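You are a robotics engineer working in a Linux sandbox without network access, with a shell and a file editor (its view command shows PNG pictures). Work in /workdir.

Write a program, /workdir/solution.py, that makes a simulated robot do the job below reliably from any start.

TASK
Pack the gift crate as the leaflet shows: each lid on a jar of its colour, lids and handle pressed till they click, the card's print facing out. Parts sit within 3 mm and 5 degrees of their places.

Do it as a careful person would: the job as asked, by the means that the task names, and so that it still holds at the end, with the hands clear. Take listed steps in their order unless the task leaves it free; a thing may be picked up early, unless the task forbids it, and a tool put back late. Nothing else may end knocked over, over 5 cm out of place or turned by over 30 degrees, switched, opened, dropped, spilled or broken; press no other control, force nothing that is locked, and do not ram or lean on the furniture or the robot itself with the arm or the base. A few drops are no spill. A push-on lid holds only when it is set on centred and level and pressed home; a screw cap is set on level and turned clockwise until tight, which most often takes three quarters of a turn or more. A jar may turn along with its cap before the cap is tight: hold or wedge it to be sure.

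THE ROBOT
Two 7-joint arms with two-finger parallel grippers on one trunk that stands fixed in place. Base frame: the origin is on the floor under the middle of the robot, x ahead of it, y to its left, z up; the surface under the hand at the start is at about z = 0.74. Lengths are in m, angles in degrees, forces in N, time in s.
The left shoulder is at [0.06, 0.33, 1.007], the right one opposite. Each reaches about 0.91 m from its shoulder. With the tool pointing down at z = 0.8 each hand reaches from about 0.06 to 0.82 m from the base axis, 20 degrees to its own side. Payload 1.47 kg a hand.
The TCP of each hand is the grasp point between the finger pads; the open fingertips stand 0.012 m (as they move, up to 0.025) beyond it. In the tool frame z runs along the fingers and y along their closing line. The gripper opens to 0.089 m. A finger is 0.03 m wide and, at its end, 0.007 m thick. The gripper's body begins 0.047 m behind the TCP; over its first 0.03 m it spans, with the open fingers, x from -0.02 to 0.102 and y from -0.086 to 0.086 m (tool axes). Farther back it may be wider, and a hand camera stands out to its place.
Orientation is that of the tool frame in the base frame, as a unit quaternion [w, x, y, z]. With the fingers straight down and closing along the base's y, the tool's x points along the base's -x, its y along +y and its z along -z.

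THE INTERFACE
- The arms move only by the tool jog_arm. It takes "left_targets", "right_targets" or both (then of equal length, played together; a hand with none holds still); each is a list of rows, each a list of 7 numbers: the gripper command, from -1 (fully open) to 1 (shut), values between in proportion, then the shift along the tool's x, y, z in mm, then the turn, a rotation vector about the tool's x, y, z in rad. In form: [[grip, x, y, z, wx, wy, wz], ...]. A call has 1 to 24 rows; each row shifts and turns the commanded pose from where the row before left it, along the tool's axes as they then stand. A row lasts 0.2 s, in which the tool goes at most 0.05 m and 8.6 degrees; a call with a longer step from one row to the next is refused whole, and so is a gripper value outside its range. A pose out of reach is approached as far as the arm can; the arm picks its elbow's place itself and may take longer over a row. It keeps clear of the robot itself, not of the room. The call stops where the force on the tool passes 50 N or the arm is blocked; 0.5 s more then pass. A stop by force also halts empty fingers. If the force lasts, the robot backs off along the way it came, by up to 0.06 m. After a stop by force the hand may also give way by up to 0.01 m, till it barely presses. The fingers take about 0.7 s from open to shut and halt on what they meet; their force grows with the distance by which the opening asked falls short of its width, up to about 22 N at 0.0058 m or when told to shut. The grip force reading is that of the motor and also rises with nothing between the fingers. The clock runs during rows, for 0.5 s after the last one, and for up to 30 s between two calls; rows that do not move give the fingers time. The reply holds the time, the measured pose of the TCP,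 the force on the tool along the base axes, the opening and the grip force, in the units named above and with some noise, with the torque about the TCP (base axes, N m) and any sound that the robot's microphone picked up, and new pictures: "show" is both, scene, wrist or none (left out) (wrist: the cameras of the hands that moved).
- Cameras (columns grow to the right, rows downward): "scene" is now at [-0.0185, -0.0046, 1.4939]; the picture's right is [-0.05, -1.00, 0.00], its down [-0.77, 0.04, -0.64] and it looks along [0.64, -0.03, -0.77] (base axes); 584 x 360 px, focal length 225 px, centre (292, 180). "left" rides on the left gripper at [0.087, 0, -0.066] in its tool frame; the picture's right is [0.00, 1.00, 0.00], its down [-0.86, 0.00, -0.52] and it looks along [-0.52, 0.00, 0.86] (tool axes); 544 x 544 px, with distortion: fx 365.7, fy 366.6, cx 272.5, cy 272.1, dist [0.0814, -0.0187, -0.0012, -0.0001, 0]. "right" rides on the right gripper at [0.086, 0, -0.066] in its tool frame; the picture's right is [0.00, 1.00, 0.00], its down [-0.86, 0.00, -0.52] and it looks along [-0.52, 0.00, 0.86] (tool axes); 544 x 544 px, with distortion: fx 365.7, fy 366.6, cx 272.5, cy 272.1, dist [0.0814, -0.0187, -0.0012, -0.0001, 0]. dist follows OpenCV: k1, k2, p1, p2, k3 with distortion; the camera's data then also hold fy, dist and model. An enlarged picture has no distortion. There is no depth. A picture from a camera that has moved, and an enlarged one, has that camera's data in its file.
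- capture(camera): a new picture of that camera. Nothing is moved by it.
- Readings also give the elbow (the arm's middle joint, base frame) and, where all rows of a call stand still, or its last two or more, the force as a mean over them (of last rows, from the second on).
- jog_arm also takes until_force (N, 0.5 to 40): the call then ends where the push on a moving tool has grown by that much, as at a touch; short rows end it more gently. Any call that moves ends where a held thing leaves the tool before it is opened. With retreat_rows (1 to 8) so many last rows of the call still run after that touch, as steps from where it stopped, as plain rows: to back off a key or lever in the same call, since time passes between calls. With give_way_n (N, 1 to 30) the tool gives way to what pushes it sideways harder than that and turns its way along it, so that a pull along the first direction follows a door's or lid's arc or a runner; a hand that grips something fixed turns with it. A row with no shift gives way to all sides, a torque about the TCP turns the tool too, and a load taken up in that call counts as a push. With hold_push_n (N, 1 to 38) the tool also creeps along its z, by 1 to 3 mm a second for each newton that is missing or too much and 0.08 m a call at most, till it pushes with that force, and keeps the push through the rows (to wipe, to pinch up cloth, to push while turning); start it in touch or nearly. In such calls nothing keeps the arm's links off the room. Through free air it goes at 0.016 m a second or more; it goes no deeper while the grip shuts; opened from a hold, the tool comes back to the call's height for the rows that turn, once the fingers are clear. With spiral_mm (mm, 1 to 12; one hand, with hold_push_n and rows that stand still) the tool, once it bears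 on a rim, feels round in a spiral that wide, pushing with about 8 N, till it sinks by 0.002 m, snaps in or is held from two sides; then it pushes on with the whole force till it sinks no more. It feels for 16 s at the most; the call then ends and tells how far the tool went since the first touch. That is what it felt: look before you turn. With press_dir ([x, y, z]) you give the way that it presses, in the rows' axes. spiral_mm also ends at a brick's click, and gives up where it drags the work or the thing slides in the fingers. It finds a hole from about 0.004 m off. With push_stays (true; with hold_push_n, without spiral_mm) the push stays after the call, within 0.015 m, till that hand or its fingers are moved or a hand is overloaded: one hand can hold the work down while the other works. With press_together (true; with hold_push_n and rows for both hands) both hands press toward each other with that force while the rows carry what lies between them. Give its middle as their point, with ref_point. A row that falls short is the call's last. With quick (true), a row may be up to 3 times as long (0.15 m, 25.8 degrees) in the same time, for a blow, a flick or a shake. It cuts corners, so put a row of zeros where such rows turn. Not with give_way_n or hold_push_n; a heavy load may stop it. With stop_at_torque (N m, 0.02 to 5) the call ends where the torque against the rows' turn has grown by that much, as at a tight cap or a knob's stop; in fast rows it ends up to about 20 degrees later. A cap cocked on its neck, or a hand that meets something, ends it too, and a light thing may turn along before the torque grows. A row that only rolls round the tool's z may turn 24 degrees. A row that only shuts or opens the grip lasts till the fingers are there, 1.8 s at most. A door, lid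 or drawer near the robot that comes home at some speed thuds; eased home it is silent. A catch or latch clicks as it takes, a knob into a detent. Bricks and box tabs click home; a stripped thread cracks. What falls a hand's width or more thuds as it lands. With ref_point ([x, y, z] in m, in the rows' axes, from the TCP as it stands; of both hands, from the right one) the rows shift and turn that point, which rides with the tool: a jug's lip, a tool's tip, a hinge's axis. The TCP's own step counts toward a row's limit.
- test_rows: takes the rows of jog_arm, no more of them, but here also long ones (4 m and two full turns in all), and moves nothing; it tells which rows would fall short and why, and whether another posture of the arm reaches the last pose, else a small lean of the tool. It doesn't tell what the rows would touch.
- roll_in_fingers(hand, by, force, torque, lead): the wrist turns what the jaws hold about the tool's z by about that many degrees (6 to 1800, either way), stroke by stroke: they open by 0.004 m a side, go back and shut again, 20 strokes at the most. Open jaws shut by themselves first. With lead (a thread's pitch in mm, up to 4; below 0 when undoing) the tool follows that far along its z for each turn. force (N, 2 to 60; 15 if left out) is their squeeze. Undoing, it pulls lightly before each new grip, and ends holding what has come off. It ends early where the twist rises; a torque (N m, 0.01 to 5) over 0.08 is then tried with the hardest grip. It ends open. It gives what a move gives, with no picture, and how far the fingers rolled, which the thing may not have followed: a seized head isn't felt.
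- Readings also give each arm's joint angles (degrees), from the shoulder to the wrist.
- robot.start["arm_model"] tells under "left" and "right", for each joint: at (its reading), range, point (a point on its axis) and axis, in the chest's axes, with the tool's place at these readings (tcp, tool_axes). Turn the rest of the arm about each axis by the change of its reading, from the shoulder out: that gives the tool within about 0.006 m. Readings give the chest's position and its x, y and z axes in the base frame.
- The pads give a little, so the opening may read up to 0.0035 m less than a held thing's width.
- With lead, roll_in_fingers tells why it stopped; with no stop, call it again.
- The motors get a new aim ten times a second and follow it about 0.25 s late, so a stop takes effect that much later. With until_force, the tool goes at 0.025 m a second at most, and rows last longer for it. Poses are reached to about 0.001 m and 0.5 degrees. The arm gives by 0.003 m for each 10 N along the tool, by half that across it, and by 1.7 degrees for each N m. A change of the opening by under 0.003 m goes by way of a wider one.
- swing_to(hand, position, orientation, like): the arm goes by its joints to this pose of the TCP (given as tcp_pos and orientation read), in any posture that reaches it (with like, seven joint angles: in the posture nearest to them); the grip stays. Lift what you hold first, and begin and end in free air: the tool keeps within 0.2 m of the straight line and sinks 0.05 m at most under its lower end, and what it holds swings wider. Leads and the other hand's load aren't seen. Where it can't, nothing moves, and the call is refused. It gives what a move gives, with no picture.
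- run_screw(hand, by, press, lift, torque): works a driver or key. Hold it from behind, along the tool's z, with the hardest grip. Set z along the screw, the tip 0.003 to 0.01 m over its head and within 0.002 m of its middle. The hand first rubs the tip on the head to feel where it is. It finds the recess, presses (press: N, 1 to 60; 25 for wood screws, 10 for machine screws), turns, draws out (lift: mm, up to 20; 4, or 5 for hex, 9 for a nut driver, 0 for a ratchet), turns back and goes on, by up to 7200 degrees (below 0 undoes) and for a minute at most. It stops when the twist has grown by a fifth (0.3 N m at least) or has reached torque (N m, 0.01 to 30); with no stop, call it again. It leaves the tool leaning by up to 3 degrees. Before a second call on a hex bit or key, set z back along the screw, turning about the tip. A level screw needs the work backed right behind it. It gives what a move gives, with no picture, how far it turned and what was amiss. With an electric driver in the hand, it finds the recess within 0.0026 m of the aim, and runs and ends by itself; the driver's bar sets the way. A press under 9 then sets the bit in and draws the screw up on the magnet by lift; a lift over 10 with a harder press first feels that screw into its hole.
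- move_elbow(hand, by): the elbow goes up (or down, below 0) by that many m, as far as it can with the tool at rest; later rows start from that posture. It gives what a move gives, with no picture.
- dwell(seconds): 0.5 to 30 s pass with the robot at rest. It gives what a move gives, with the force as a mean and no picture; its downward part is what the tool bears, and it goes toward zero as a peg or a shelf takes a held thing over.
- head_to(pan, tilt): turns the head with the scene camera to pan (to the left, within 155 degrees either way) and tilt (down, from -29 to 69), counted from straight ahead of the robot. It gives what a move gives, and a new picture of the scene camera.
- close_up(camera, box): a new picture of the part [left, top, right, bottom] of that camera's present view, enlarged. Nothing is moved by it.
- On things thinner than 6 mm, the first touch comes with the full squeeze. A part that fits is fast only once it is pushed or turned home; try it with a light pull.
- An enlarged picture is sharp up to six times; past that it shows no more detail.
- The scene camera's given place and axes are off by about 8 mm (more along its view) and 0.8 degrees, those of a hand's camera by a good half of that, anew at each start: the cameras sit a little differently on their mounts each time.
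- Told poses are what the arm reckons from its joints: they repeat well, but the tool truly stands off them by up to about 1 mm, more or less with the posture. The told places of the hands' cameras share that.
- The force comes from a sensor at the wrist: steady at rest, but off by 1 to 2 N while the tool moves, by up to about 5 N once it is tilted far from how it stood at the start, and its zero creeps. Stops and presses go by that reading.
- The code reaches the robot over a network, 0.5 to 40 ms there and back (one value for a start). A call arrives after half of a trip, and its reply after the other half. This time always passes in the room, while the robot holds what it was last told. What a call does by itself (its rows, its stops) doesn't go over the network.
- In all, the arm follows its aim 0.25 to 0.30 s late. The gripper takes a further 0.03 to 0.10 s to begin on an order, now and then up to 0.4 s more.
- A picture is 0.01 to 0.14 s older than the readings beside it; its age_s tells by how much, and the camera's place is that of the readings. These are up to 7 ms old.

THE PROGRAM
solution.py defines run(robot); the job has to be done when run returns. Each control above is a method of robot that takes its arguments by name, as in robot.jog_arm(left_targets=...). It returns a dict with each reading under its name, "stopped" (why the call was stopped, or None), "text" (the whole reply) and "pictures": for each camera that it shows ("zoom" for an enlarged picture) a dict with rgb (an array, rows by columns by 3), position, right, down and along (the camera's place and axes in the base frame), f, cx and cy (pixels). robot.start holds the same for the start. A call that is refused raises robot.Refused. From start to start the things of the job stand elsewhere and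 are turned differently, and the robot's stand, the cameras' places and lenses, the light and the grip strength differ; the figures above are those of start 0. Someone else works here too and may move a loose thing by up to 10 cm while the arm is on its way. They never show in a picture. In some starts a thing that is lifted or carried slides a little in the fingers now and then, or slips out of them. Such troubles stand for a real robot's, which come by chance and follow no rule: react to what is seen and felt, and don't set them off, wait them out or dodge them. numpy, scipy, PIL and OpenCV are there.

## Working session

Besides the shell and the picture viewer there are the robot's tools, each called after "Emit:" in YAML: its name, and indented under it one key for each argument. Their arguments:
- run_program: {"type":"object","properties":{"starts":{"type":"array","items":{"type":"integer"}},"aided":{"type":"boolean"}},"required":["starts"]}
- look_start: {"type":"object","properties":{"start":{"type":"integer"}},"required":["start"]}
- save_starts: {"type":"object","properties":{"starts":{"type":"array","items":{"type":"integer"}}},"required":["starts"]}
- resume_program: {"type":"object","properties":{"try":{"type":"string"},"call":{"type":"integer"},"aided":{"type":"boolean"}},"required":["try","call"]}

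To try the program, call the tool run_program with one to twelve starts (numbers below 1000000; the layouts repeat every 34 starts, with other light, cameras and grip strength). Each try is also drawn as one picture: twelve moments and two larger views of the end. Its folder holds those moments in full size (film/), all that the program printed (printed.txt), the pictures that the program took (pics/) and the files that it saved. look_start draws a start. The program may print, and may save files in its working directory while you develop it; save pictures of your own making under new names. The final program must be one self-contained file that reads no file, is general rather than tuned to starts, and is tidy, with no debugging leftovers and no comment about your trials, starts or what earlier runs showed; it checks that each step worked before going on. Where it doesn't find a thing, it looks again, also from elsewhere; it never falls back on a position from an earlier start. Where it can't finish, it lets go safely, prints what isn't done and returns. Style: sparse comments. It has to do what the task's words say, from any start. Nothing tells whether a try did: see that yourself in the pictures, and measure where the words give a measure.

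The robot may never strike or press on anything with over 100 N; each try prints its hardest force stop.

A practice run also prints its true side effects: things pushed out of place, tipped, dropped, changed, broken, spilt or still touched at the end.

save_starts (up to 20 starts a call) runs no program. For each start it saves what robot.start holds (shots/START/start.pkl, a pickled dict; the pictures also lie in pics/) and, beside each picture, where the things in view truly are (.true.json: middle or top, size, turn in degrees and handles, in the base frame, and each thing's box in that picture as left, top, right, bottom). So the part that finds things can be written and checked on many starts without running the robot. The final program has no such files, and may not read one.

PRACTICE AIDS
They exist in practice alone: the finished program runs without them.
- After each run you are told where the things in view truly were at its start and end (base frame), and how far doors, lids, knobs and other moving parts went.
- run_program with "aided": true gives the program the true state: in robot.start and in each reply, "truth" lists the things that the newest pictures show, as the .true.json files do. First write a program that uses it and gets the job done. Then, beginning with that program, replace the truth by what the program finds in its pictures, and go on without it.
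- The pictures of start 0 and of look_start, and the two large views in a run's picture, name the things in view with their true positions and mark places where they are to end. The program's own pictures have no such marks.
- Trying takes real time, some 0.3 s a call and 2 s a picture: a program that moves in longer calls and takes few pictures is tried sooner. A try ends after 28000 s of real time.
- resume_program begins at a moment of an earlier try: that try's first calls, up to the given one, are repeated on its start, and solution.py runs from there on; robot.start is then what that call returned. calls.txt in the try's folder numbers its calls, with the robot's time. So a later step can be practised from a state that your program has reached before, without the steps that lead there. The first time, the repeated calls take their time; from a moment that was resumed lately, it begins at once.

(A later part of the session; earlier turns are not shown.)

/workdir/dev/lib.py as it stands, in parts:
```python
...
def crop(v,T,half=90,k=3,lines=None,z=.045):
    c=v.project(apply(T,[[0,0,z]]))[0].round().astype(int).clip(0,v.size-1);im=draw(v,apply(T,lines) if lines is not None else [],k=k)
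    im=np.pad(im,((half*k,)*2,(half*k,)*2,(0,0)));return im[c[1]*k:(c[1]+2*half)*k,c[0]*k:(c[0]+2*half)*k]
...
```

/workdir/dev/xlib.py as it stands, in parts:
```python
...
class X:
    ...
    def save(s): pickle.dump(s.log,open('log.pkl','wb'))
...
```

View /workdir/pics/m.png

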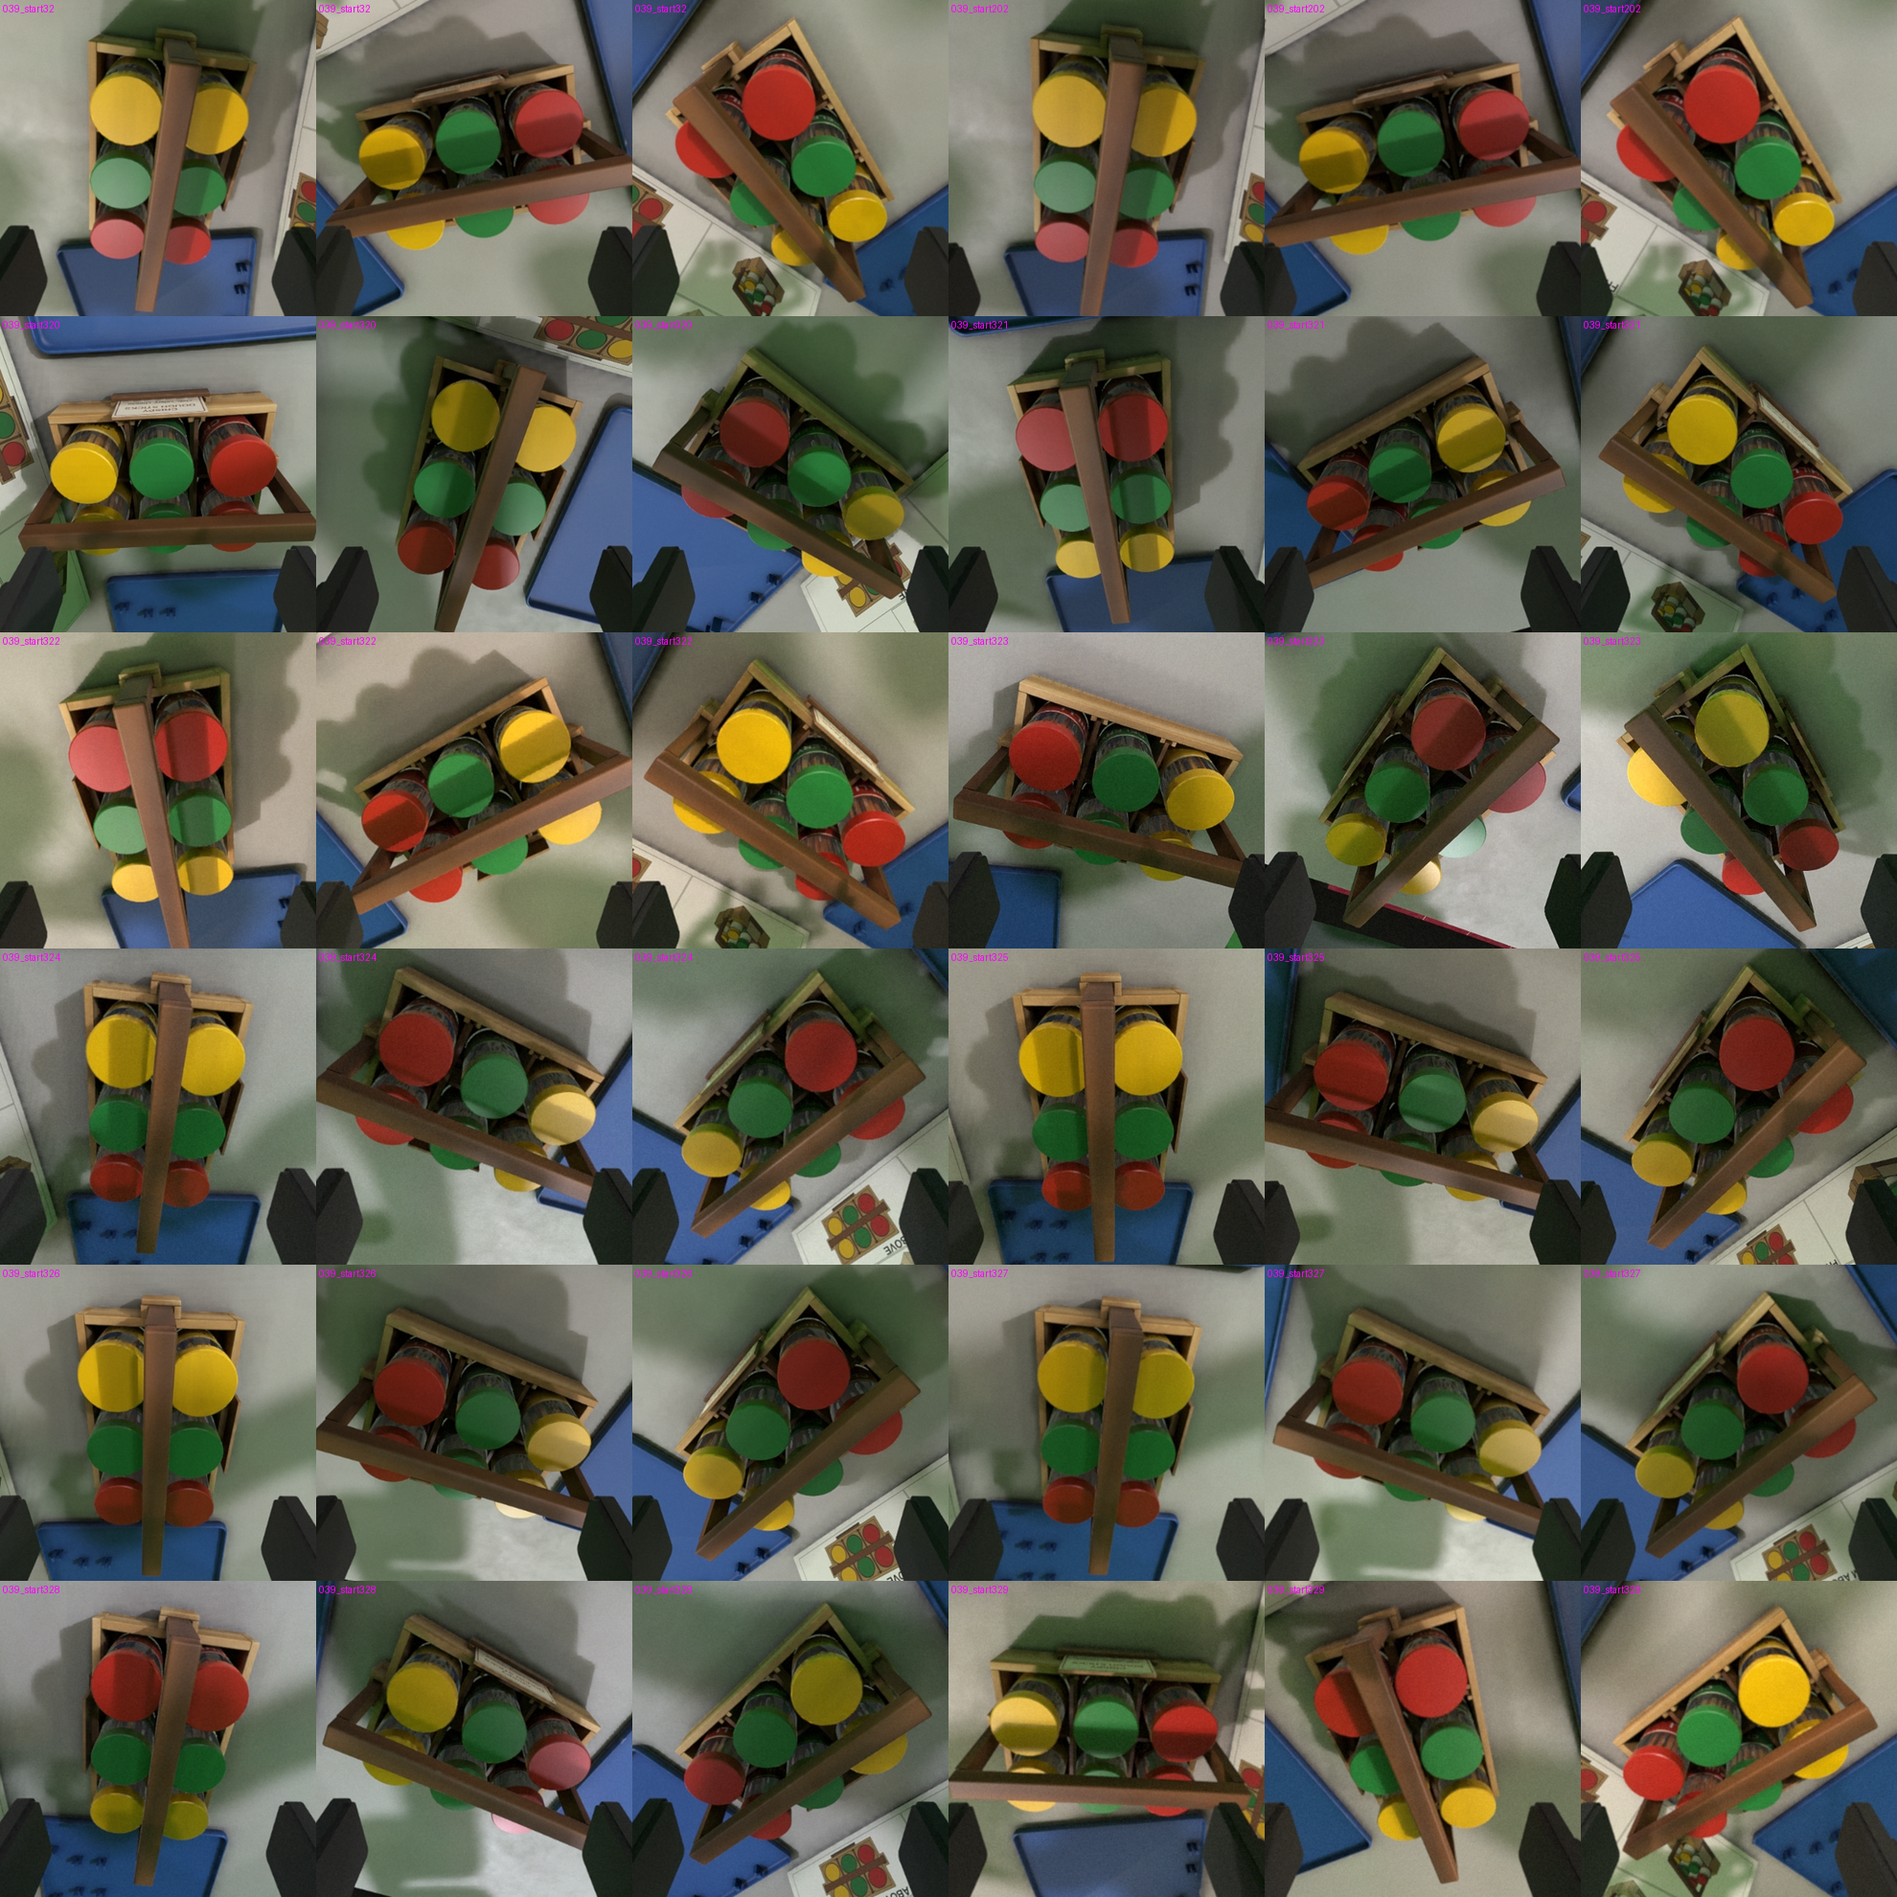

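```bash
cd /workdir; ls runs/039_start32 runs/039_start327; cat runs/039_start327/printed.txt | tail -30; cat dev/endm2.py; ls dev | head -150
```

```text
runs/039_start32:
calls.txt
film
film.png
pics
printed.txt
solution.py

runs/039_start327:
calls.txt
film
film.png
pics
printed.txt
solution.py
Trying again: the handle slipped out of the fingers.
The crate is packed.
import sys,glob,os
from PIL import Image,ImageDraw
ds=sys.argv[1:];W=330;M=Image.new('RGB',(W*6,W*((len(ds)+1)//2)))
for i,d in enumerate(ds):
    f=sorted([p for p in glob.glob(f'/workdir/runs/{d}/pics/*.png') if 'left' in p or 'right' in p],key=lambda p:int(os.path.basename(p).split('_')[0]))[-3:]
    for j,p in enumerate(f):
        im=Image.open(p).convert('RGB').crop((62,52,482,472)).resize((W,W),Image.LANCZOS);ImageDraw.Draw(im).text((3,3),d,fill=(255,0,255));M.paste(im,((j+3*(i%2))*W,i//2*W))
M.save('/workdir/pics/m.png')
_e.py
build.sh
cal.pkl
cal0.py
cal11.pkl
cardtest.py
d1.py
dbg.py
drop.py
drop2.py
drop3.py
drop4.py
drop5.py
ds.py
e1.py
e2.py
e3.py
e4.py
e5.py
e6.py
e7.py
e8.py
ed.py
endm.py
endm2.py
lib.py
m1.py
m2.py
mock.py
mock2.py
mont.py
off.py
p0_head.py
p1_model.py
p2_arm.py
p3_view.py
p4_shape.py
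p5_fit.py
p6_find.py
p6_hunt.py
p7_plan.py
p8_bench.py
p9_task.py
t1.py
t10.py
t11.py
t12.py
t13.py
t14.py
t15.py
t16.py
t17.py
t18.py
t19.py
t2.py
t20.py
t21.py
t22.py
t23.py
t24.py
t25.py
t26.py
t27.py
t28.py
t29.py
t3.py
t30.py
t31.py
t32.py
t33.py
t34.py
t35.py
t36.py
t37.py
t38.py
t39.py
t4.py
t40.py
t41.py
t42.py
t43.py
t44.py
t45.py
t46.py
t47.py
t48.py
t49.py
t5.py
t50.py
t51.py
t52.py
t53.py
t54.py
t55.py
t56.py
t57.py
t58.py
t59.py
t6.py
t60.py
t61.py
t62.py
t63.py
t64.py
t65.py
t66.py
t67.py
t68.py
t7.py
t8.py
t9.py
v.py
x1.py
x2.py
x3.py
xlib.py
```

View /workdir/runs/039_start32/film.png

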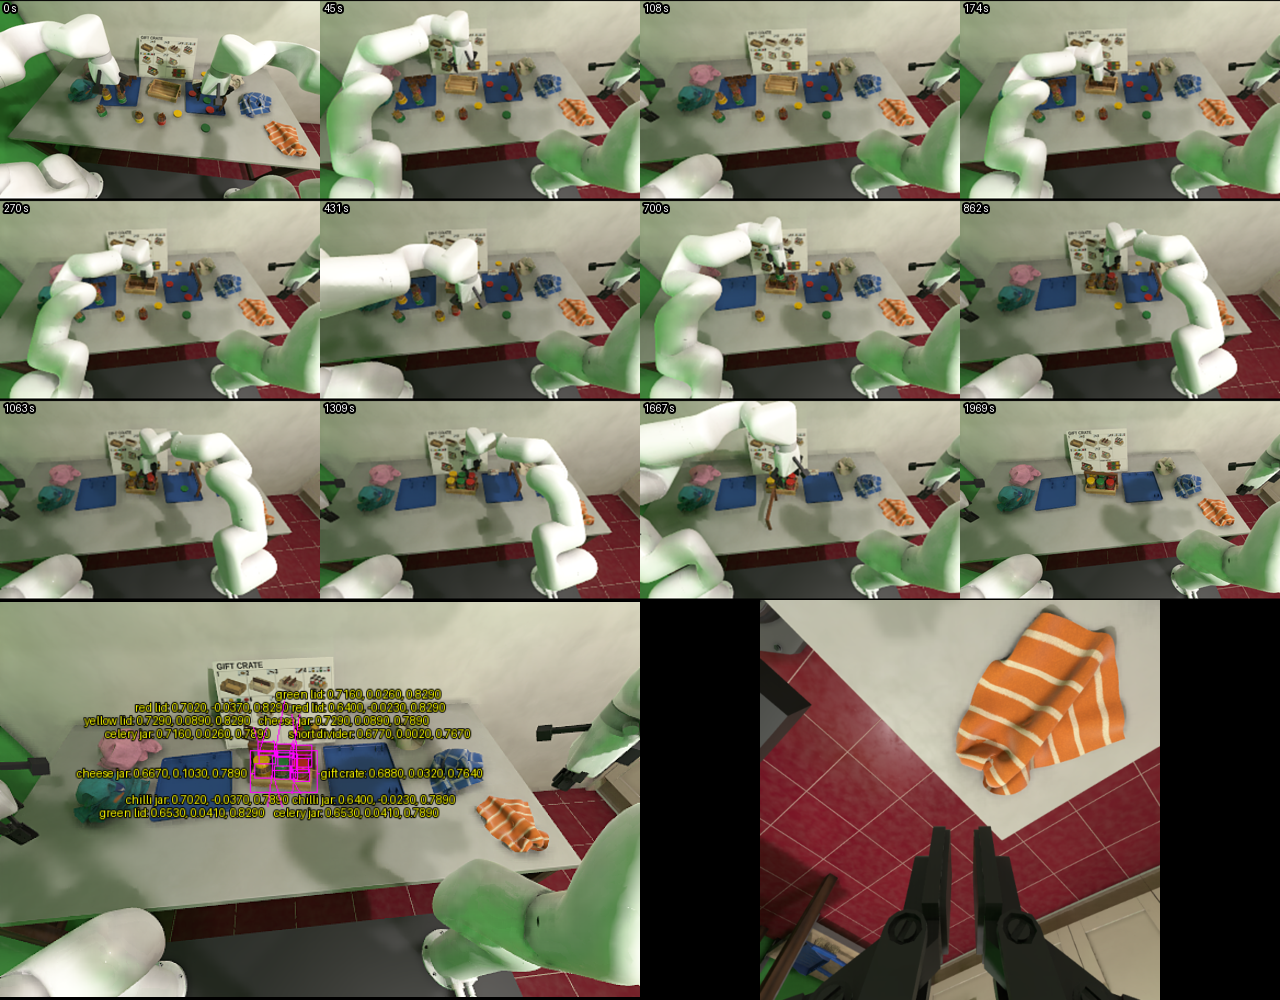

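View /workdir/runs/039_start327/film.png

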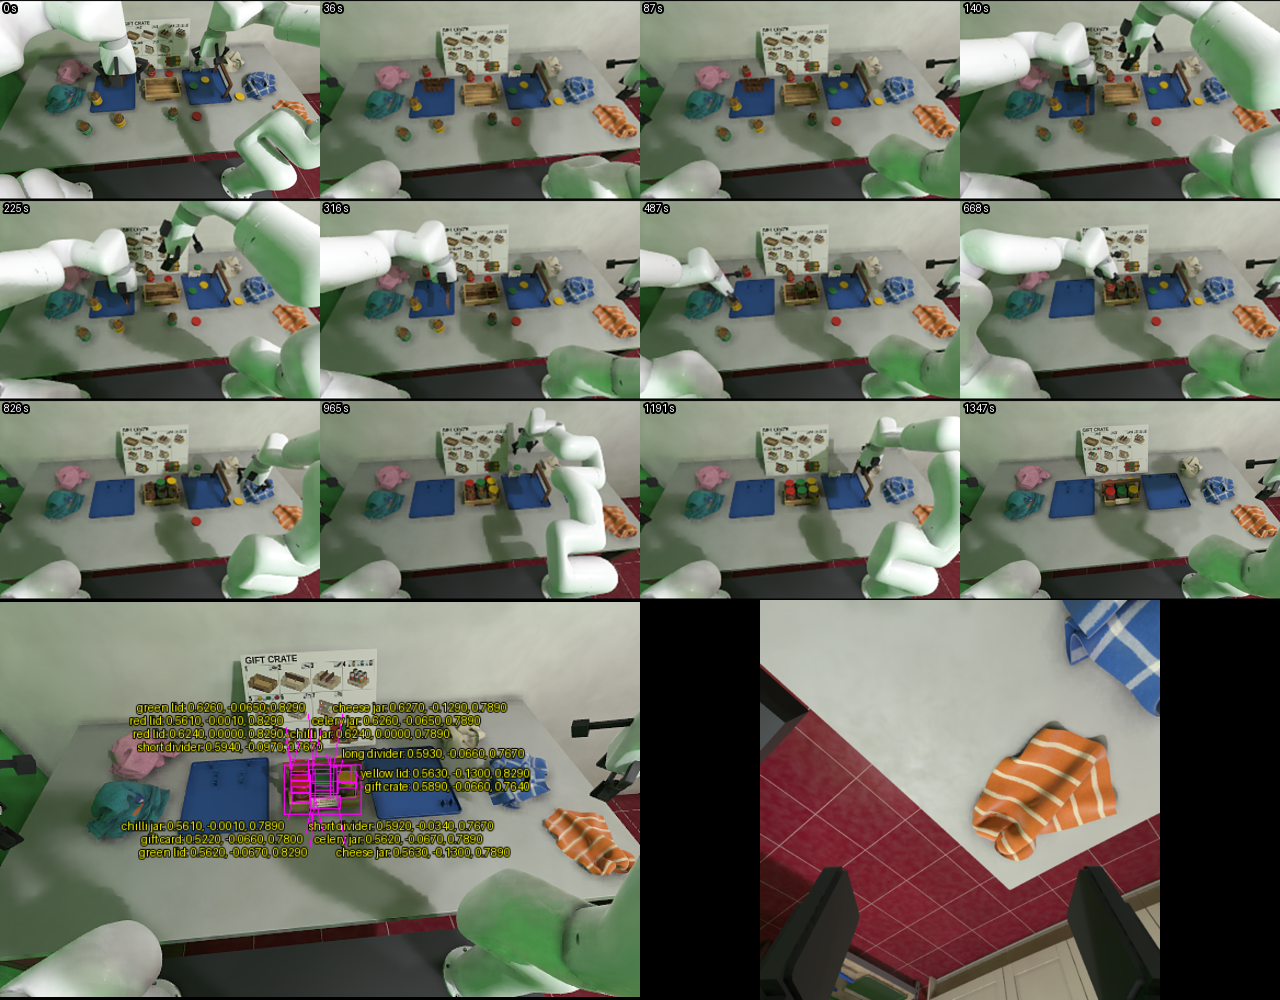

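```bash
cd /workdir; cat dev/off.py; for d in runs/039_start*; do echo "== $d"; cat $d/printed.txt; cmp $d/solution.py solution.py; done; grep -n "open(\|pickle\|truth\|imwrite\|\.save(\|import " solution.py; grep -n "#" solution.py | head -60
```

```text
import numpy as np, pickle, cv2
from scipy.spatial.transform import Rotation as Rot
from scipy.optimize import least_squares
from mont import mont
np.set_printoptions(suppress=True,linewidth=200)
def load(r): return pickle.load(open(f'/workdir/runs/{r}/log.pkl','rb'))
def campose(P,d=np.zeros(6)):
    R=np.array([P['right'],P['down'],P['along']]).T
    U,_,V=np.linalg.svd(R);R=U@V
    return np.array(P['position'])+R@d[:3], R@Rot.from_rotvec(d[3:6]).as_matrix()
def KD(P): return np.array([[P['f'],0,P['cx']],[0,P.get('fy',P['f']),P['cy']],[0,0,1.]]),np.array(P.get('dist',np.zeros(5)),float)
def proj(P,X,d=np.zeros(6)):
    p,R=campose(P,d);c=(np.atleast_2d(X)-p)@R
    x,y=c[:,0]/c[:,2],c[:,1]/c[:,2];k1,k2,p1,p2,_=P.get('dist',np.zeros(5));r2=x*x+y*y;s=1+k1*r2+k2*r2*r2
    xd=x*s+2*p1*x*y+p2*(r2+2*x*x);yd=y*s+p1*(r2+2*y*y)+2*p2*x*y
    return np.c_[P['f']*xd+P['cx'],P.get('fy',P['f'])*yd+P['cy']]
def ray(P,uv,d=np.zeros(6)):
    K,D=KD(P);n=cv2.undistortPoints(np.array(uv,float).reshape(-1,1,2),K,D).reshape(-1,2)
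    p,R=campose(P,d);v=np.c_[n,np.ones(len(n))]@R.T
    return p,v/np.linalg.norm(v,axis=1)[:,None]
def ortho(P,d,o,ex,ey,w,h,res):
    u,v=np.meshgrid(np.arange(int(w/res))*res,np.arange(int(h/res))*res)
    X=np.array(o)+u[...,None]*np.array(ex)+v[...,None]*np.array(ey)
    uv=proj(P,X.reshape(-1,3),d).reshape(*u.shape,2).astype(np.float32)
    return cv2.remap(P['rgb'],uv[...,0],uv[...,1],cv2.INTER_CUBIC)
def gridded(P,d,o,ex,ey,ur,vr,res,step=.01,gain=1.0):
    ex,ey=np.array(ex,float),np.array(ey,float)
    im=ortho(P,d,np.array(o)+ur[0]*ex+vr[1]*ey,ex,-ey,ur[1]-ur[0],vr[1]-vr[0],res)
    im=np.clip(im*gain,0,255).astype(np.uint8);g=im.copy()
    for u in np.arange(np.ceil(ur[0]/step-1e-6),ur[1]/step)*step:
        x=int(round((u-ur[0])/res));cv2.line(g,(x,0),(x,im.shape[0]),(0,255,255),1);cv2.putText(im,f'{u*1000:.0f}',(x+2,im.shape[0]-4),0,.35,(255,255,255))
    for v in np.arange(np.ceil(vr[0]/step-1e-6),vr[1]/step)*step:
        y=int(round((vr[1]-v)/res));cv2.line(g,(0,y),(im.shape[1],y),(0,255,255),1);cv2.putText(im,f'{v*1000:.0f}',(2,y-2),0,.35,(255,255,255))
    return cv2.addWeighted(im,.72,g,.28,0)
def tri(obs):
    A=np.zeros((3,3));b=np.zeros(3);L=[]
    for (P,d),uv in obs:
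        p,v=ray(P,[uv],d);M=np.eye(3)-np.outer(v[0],v[0]);A+=M;b+=M@p;L.append((p,M))
    X=np.linalg.solve(A,b);return np.round(X,4),np.round([np.linalg.norm(M@(X-p))*1e3 for p,M in L],1)
== runs/039_start202
Trying again: the green jar is not where it was.
Trying again: the red lid cannot be brought to its place.
Trying again: the red lid had to be laid down.
The crate is packed.
== runs/039_start32
Trying again: the red jar is not where it was.
Trying again: the handle cannot be brought to its place.
Trying again: the handle had to be laid down.
Trying again: the handle slipped out of the fingers.
The crate is packed.
== runs/039_start320
The crate is packed.
== runs/039_start321
The crate is packed.
== runs/039_start322
Trying again: the yellow lid would not go home.
The crate is packed.
== runs/039_start323
The crate is packed.
== runs/039_start324
The crate is packed.
== runs/039_start325
Trying again: the red jar is not where it was.
The crate is packed.
== runs/039_start326
The crate is packed.
== runs/039_start327
Trying again: the handle slipped out of the fingers.
The crate is packed.
== runs/039_start328
The crate is packed.
== runs/039_start329
Trying again: the green lid is not where it was.
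The crate is packed.
2:import copy
3:import itertools
4:from contextlib import suppress
5:from dataclasses import dataclass, replace
6:from functools import cache, cached_property
8:import cv2
9:import numpy as np
10:from scipy.spatial.transform import Rotation
13:# ---------------------------------------------------------------- rigid motions
84:# ---------------------------------------------------------------- solids
215:# ---------------------------------------------------------------- arms
386:# ---------------------------------------------------------------- pictures
540:# ---------------------------------------------------------------- the things of the job
591:    marks: list = None      # lines that tell which way up it is
593:    side: tuple = None      # radius and heights of a round part's wall
594:    paint: list = None      # rings that show its colour
595:    bare: list = None       # rings that do not
652:FAR_CRATE = Shape(      # from afar the grain can pass for a rim, so the foot and the corners count too
715:    place: np.ndarray = None    # its pose in the crate's axes, once it is packed
716:    tray: "Part" = None         # the tray in whose clip it stands
717:    astray: bool = False        # it has fallen, and may lie in any way
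735:# ---------------------------------------------------------------- fitting shapes to pictures
834:# ---------------------------------------------------------------- finding things
1003:# ---------------------------------------------------------------- finding a part that has fallen
1102:# ---------------------------------------------------------------- ways to hold the parts
1111:    leans: tuple = (0,)     # at which the fingers may come to a plate; shutting them straightens it
1112:    shallow: bool = False   # the fingertips have to come right down to what the part lies on
1113:    rough: bool = False     # it leaves in doubt how the part sits
1130:    rescue: list        # grips for a part that has fallen over
1131:    spins: tuple        # turns about its upright that leave the part the same
1132:    rise_out: float     # straight lift out of its spot
1133:    rise_in: float      # straight descent into its place
1134:    entry: float        # height over its place at which it first meets it
1135:    caught: float       # height under which it has surely gone in
1215:# ---------------------------------------------------------------- planning
1520:# ---------------------------------------------------------------- what is known of the table
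1671:# ---------------------------------------------------------------- moving and looking
1891:# ---------------------------------------------------------------- the job
1995:            arm.lift(0.03, 0.004)   # a leaning plate straightens only once its foot is free
```

```bash
cd /workdir; ls runs/039_start320/film; sed -n 540,585p solution.py; grep -n "CELL\|PITCH" solution.py | head -20; python - <<'E'
from PIL import Image,ImageDraw
ds=['202','320','321','322','323','324','325','326','328','329']
for k,grp in enumerate((ds[:4],ds[4:8],ds[8:])):
    M=Image.new('RGB',(1920,2*480))
    for i,d in enumerate(grp):
        im=Image.open(f'runs/039_start{d}/film.png').convert('RGB').crop((0,620,640,940)).resize((960,480),Image.LANCZOS)
        ImageDraw.Draw(im).text((3,3),d,fill=(255,0,255));M.paste(im,(i%2*960,i//2*480))
    M.save(f'pics/endlabels{k}.png')
E
```

```text
00_0s.png
01_31s.png
02_79s.png
03_128s.png
04_189s.png
05_313s.png
06_481s.png
07_662s.png
08_816s.png
09_954s.png
10_1173s.png
11_1373s.png
# ---------------------------------------------------------------- the things of the job

def polyline(*corners, spacing=4.0, facing=(0, 0, 0)):
    """Rows of point, direction, facing and whiteness along lines between corners given in mm."""
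    out = []
    for a, b in zip(np.array(corners[:-1], float), np.array(corners[1:], float)):
        length = np.linalg.norm(b - a)
        at = np.linspace(2, length - 2, int(round(length / spacing))) if length > 8 else length * np.array([0.4, 0.6])
        out += [np.r_[(a + s * (b - a) / length) / 1000, (b - a) / length, facing, 0] for s in at]
    return np.array(out)


def rectangle(x, y, z, spacing=4.0):
    (x0, x1), (y0, y1) = [(-e, e) if np.isscalar(e) else e for e in (x, y)]
    return polyline((x0, y0, z), (x1, y0, z), (x1, y1, z), (x0, y1, z), (x0, y0, z), spacing=spacing)


def circle(radius, z, facing=0, count=48, white=False):
    """facing: 1 for a line that shows on the side toward the eye, -1 on the other side."""
    a = np.arange(count) * 2 * np.pi / count
    out, along = np.c_[np.cos(a), np.sin(a), 0 * a], np.c_[-np.sin(a), np.cos(a), 0 * a]
    return np.c_[(out * radius + [0, 0, z]) / 1000, along, out * facing + [0, 0, 0.3 * (facing < 0)], 0 * a + white]


def plate(half, thickness, height, bevel=0):
    x, y, top = half - bevel, thickness / 2, height - bevel
    lines = [polyline((-x, k * y, height), (x, k * y, height), spacing=5) for k in (1, -1)]
    lines += [polyline((-x, k * y, 0), (x, k * y, 0), spacing=5, facing=(0, k, 0)) for k in (1, -1)]
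    lines += [polyline((j * half, k * y, top), (j * half, k * y, bevel), spacing=2.5) for j in (1, -1) for k in (1, -1)]
    return lines + [polyline((j * x, -y, height), (j * x, y, height)) for j in (1, -1)]


def slot(x, mouth, end):
    return [polyline((x - 2.3, y, mouth), (x - 2.3, y, end), (x + 2.3, y, end), (x + 2.3, y, mouth), spacing=1.5,
                     facing=(0, y / 4, 0)) for y in (2, -2)]


def moved(T, lines):
    return np.c_[apply(T, lines[:, :3]), lines[:, 3:6] @ T[:3, :3].T, lines[:, 6:9] @ T[:3, :3].T, lines[:, 9]]


def facing(lines, eye, least=0.15):
    return lines[~lines[:, 6:9].any(1) | ((unit(eye - lines[:, :3]) * lines[:, 6:9]).sum(1) > least)]


@dataclass(eq=False)
836:CELL = 0.004
840:PLAN = np.array([[(x, y, TABLE) for y in np.arange(-0.76, 0.7, CELL)] for x in np.arange(TABLE_EDGE, 1.0, CELL)])
847:    offsets = np.stack(np.meshgrid(*[span(np.hypot(*half) + 0.02, CELL)] * 2, indexing="ij"), -1)
```

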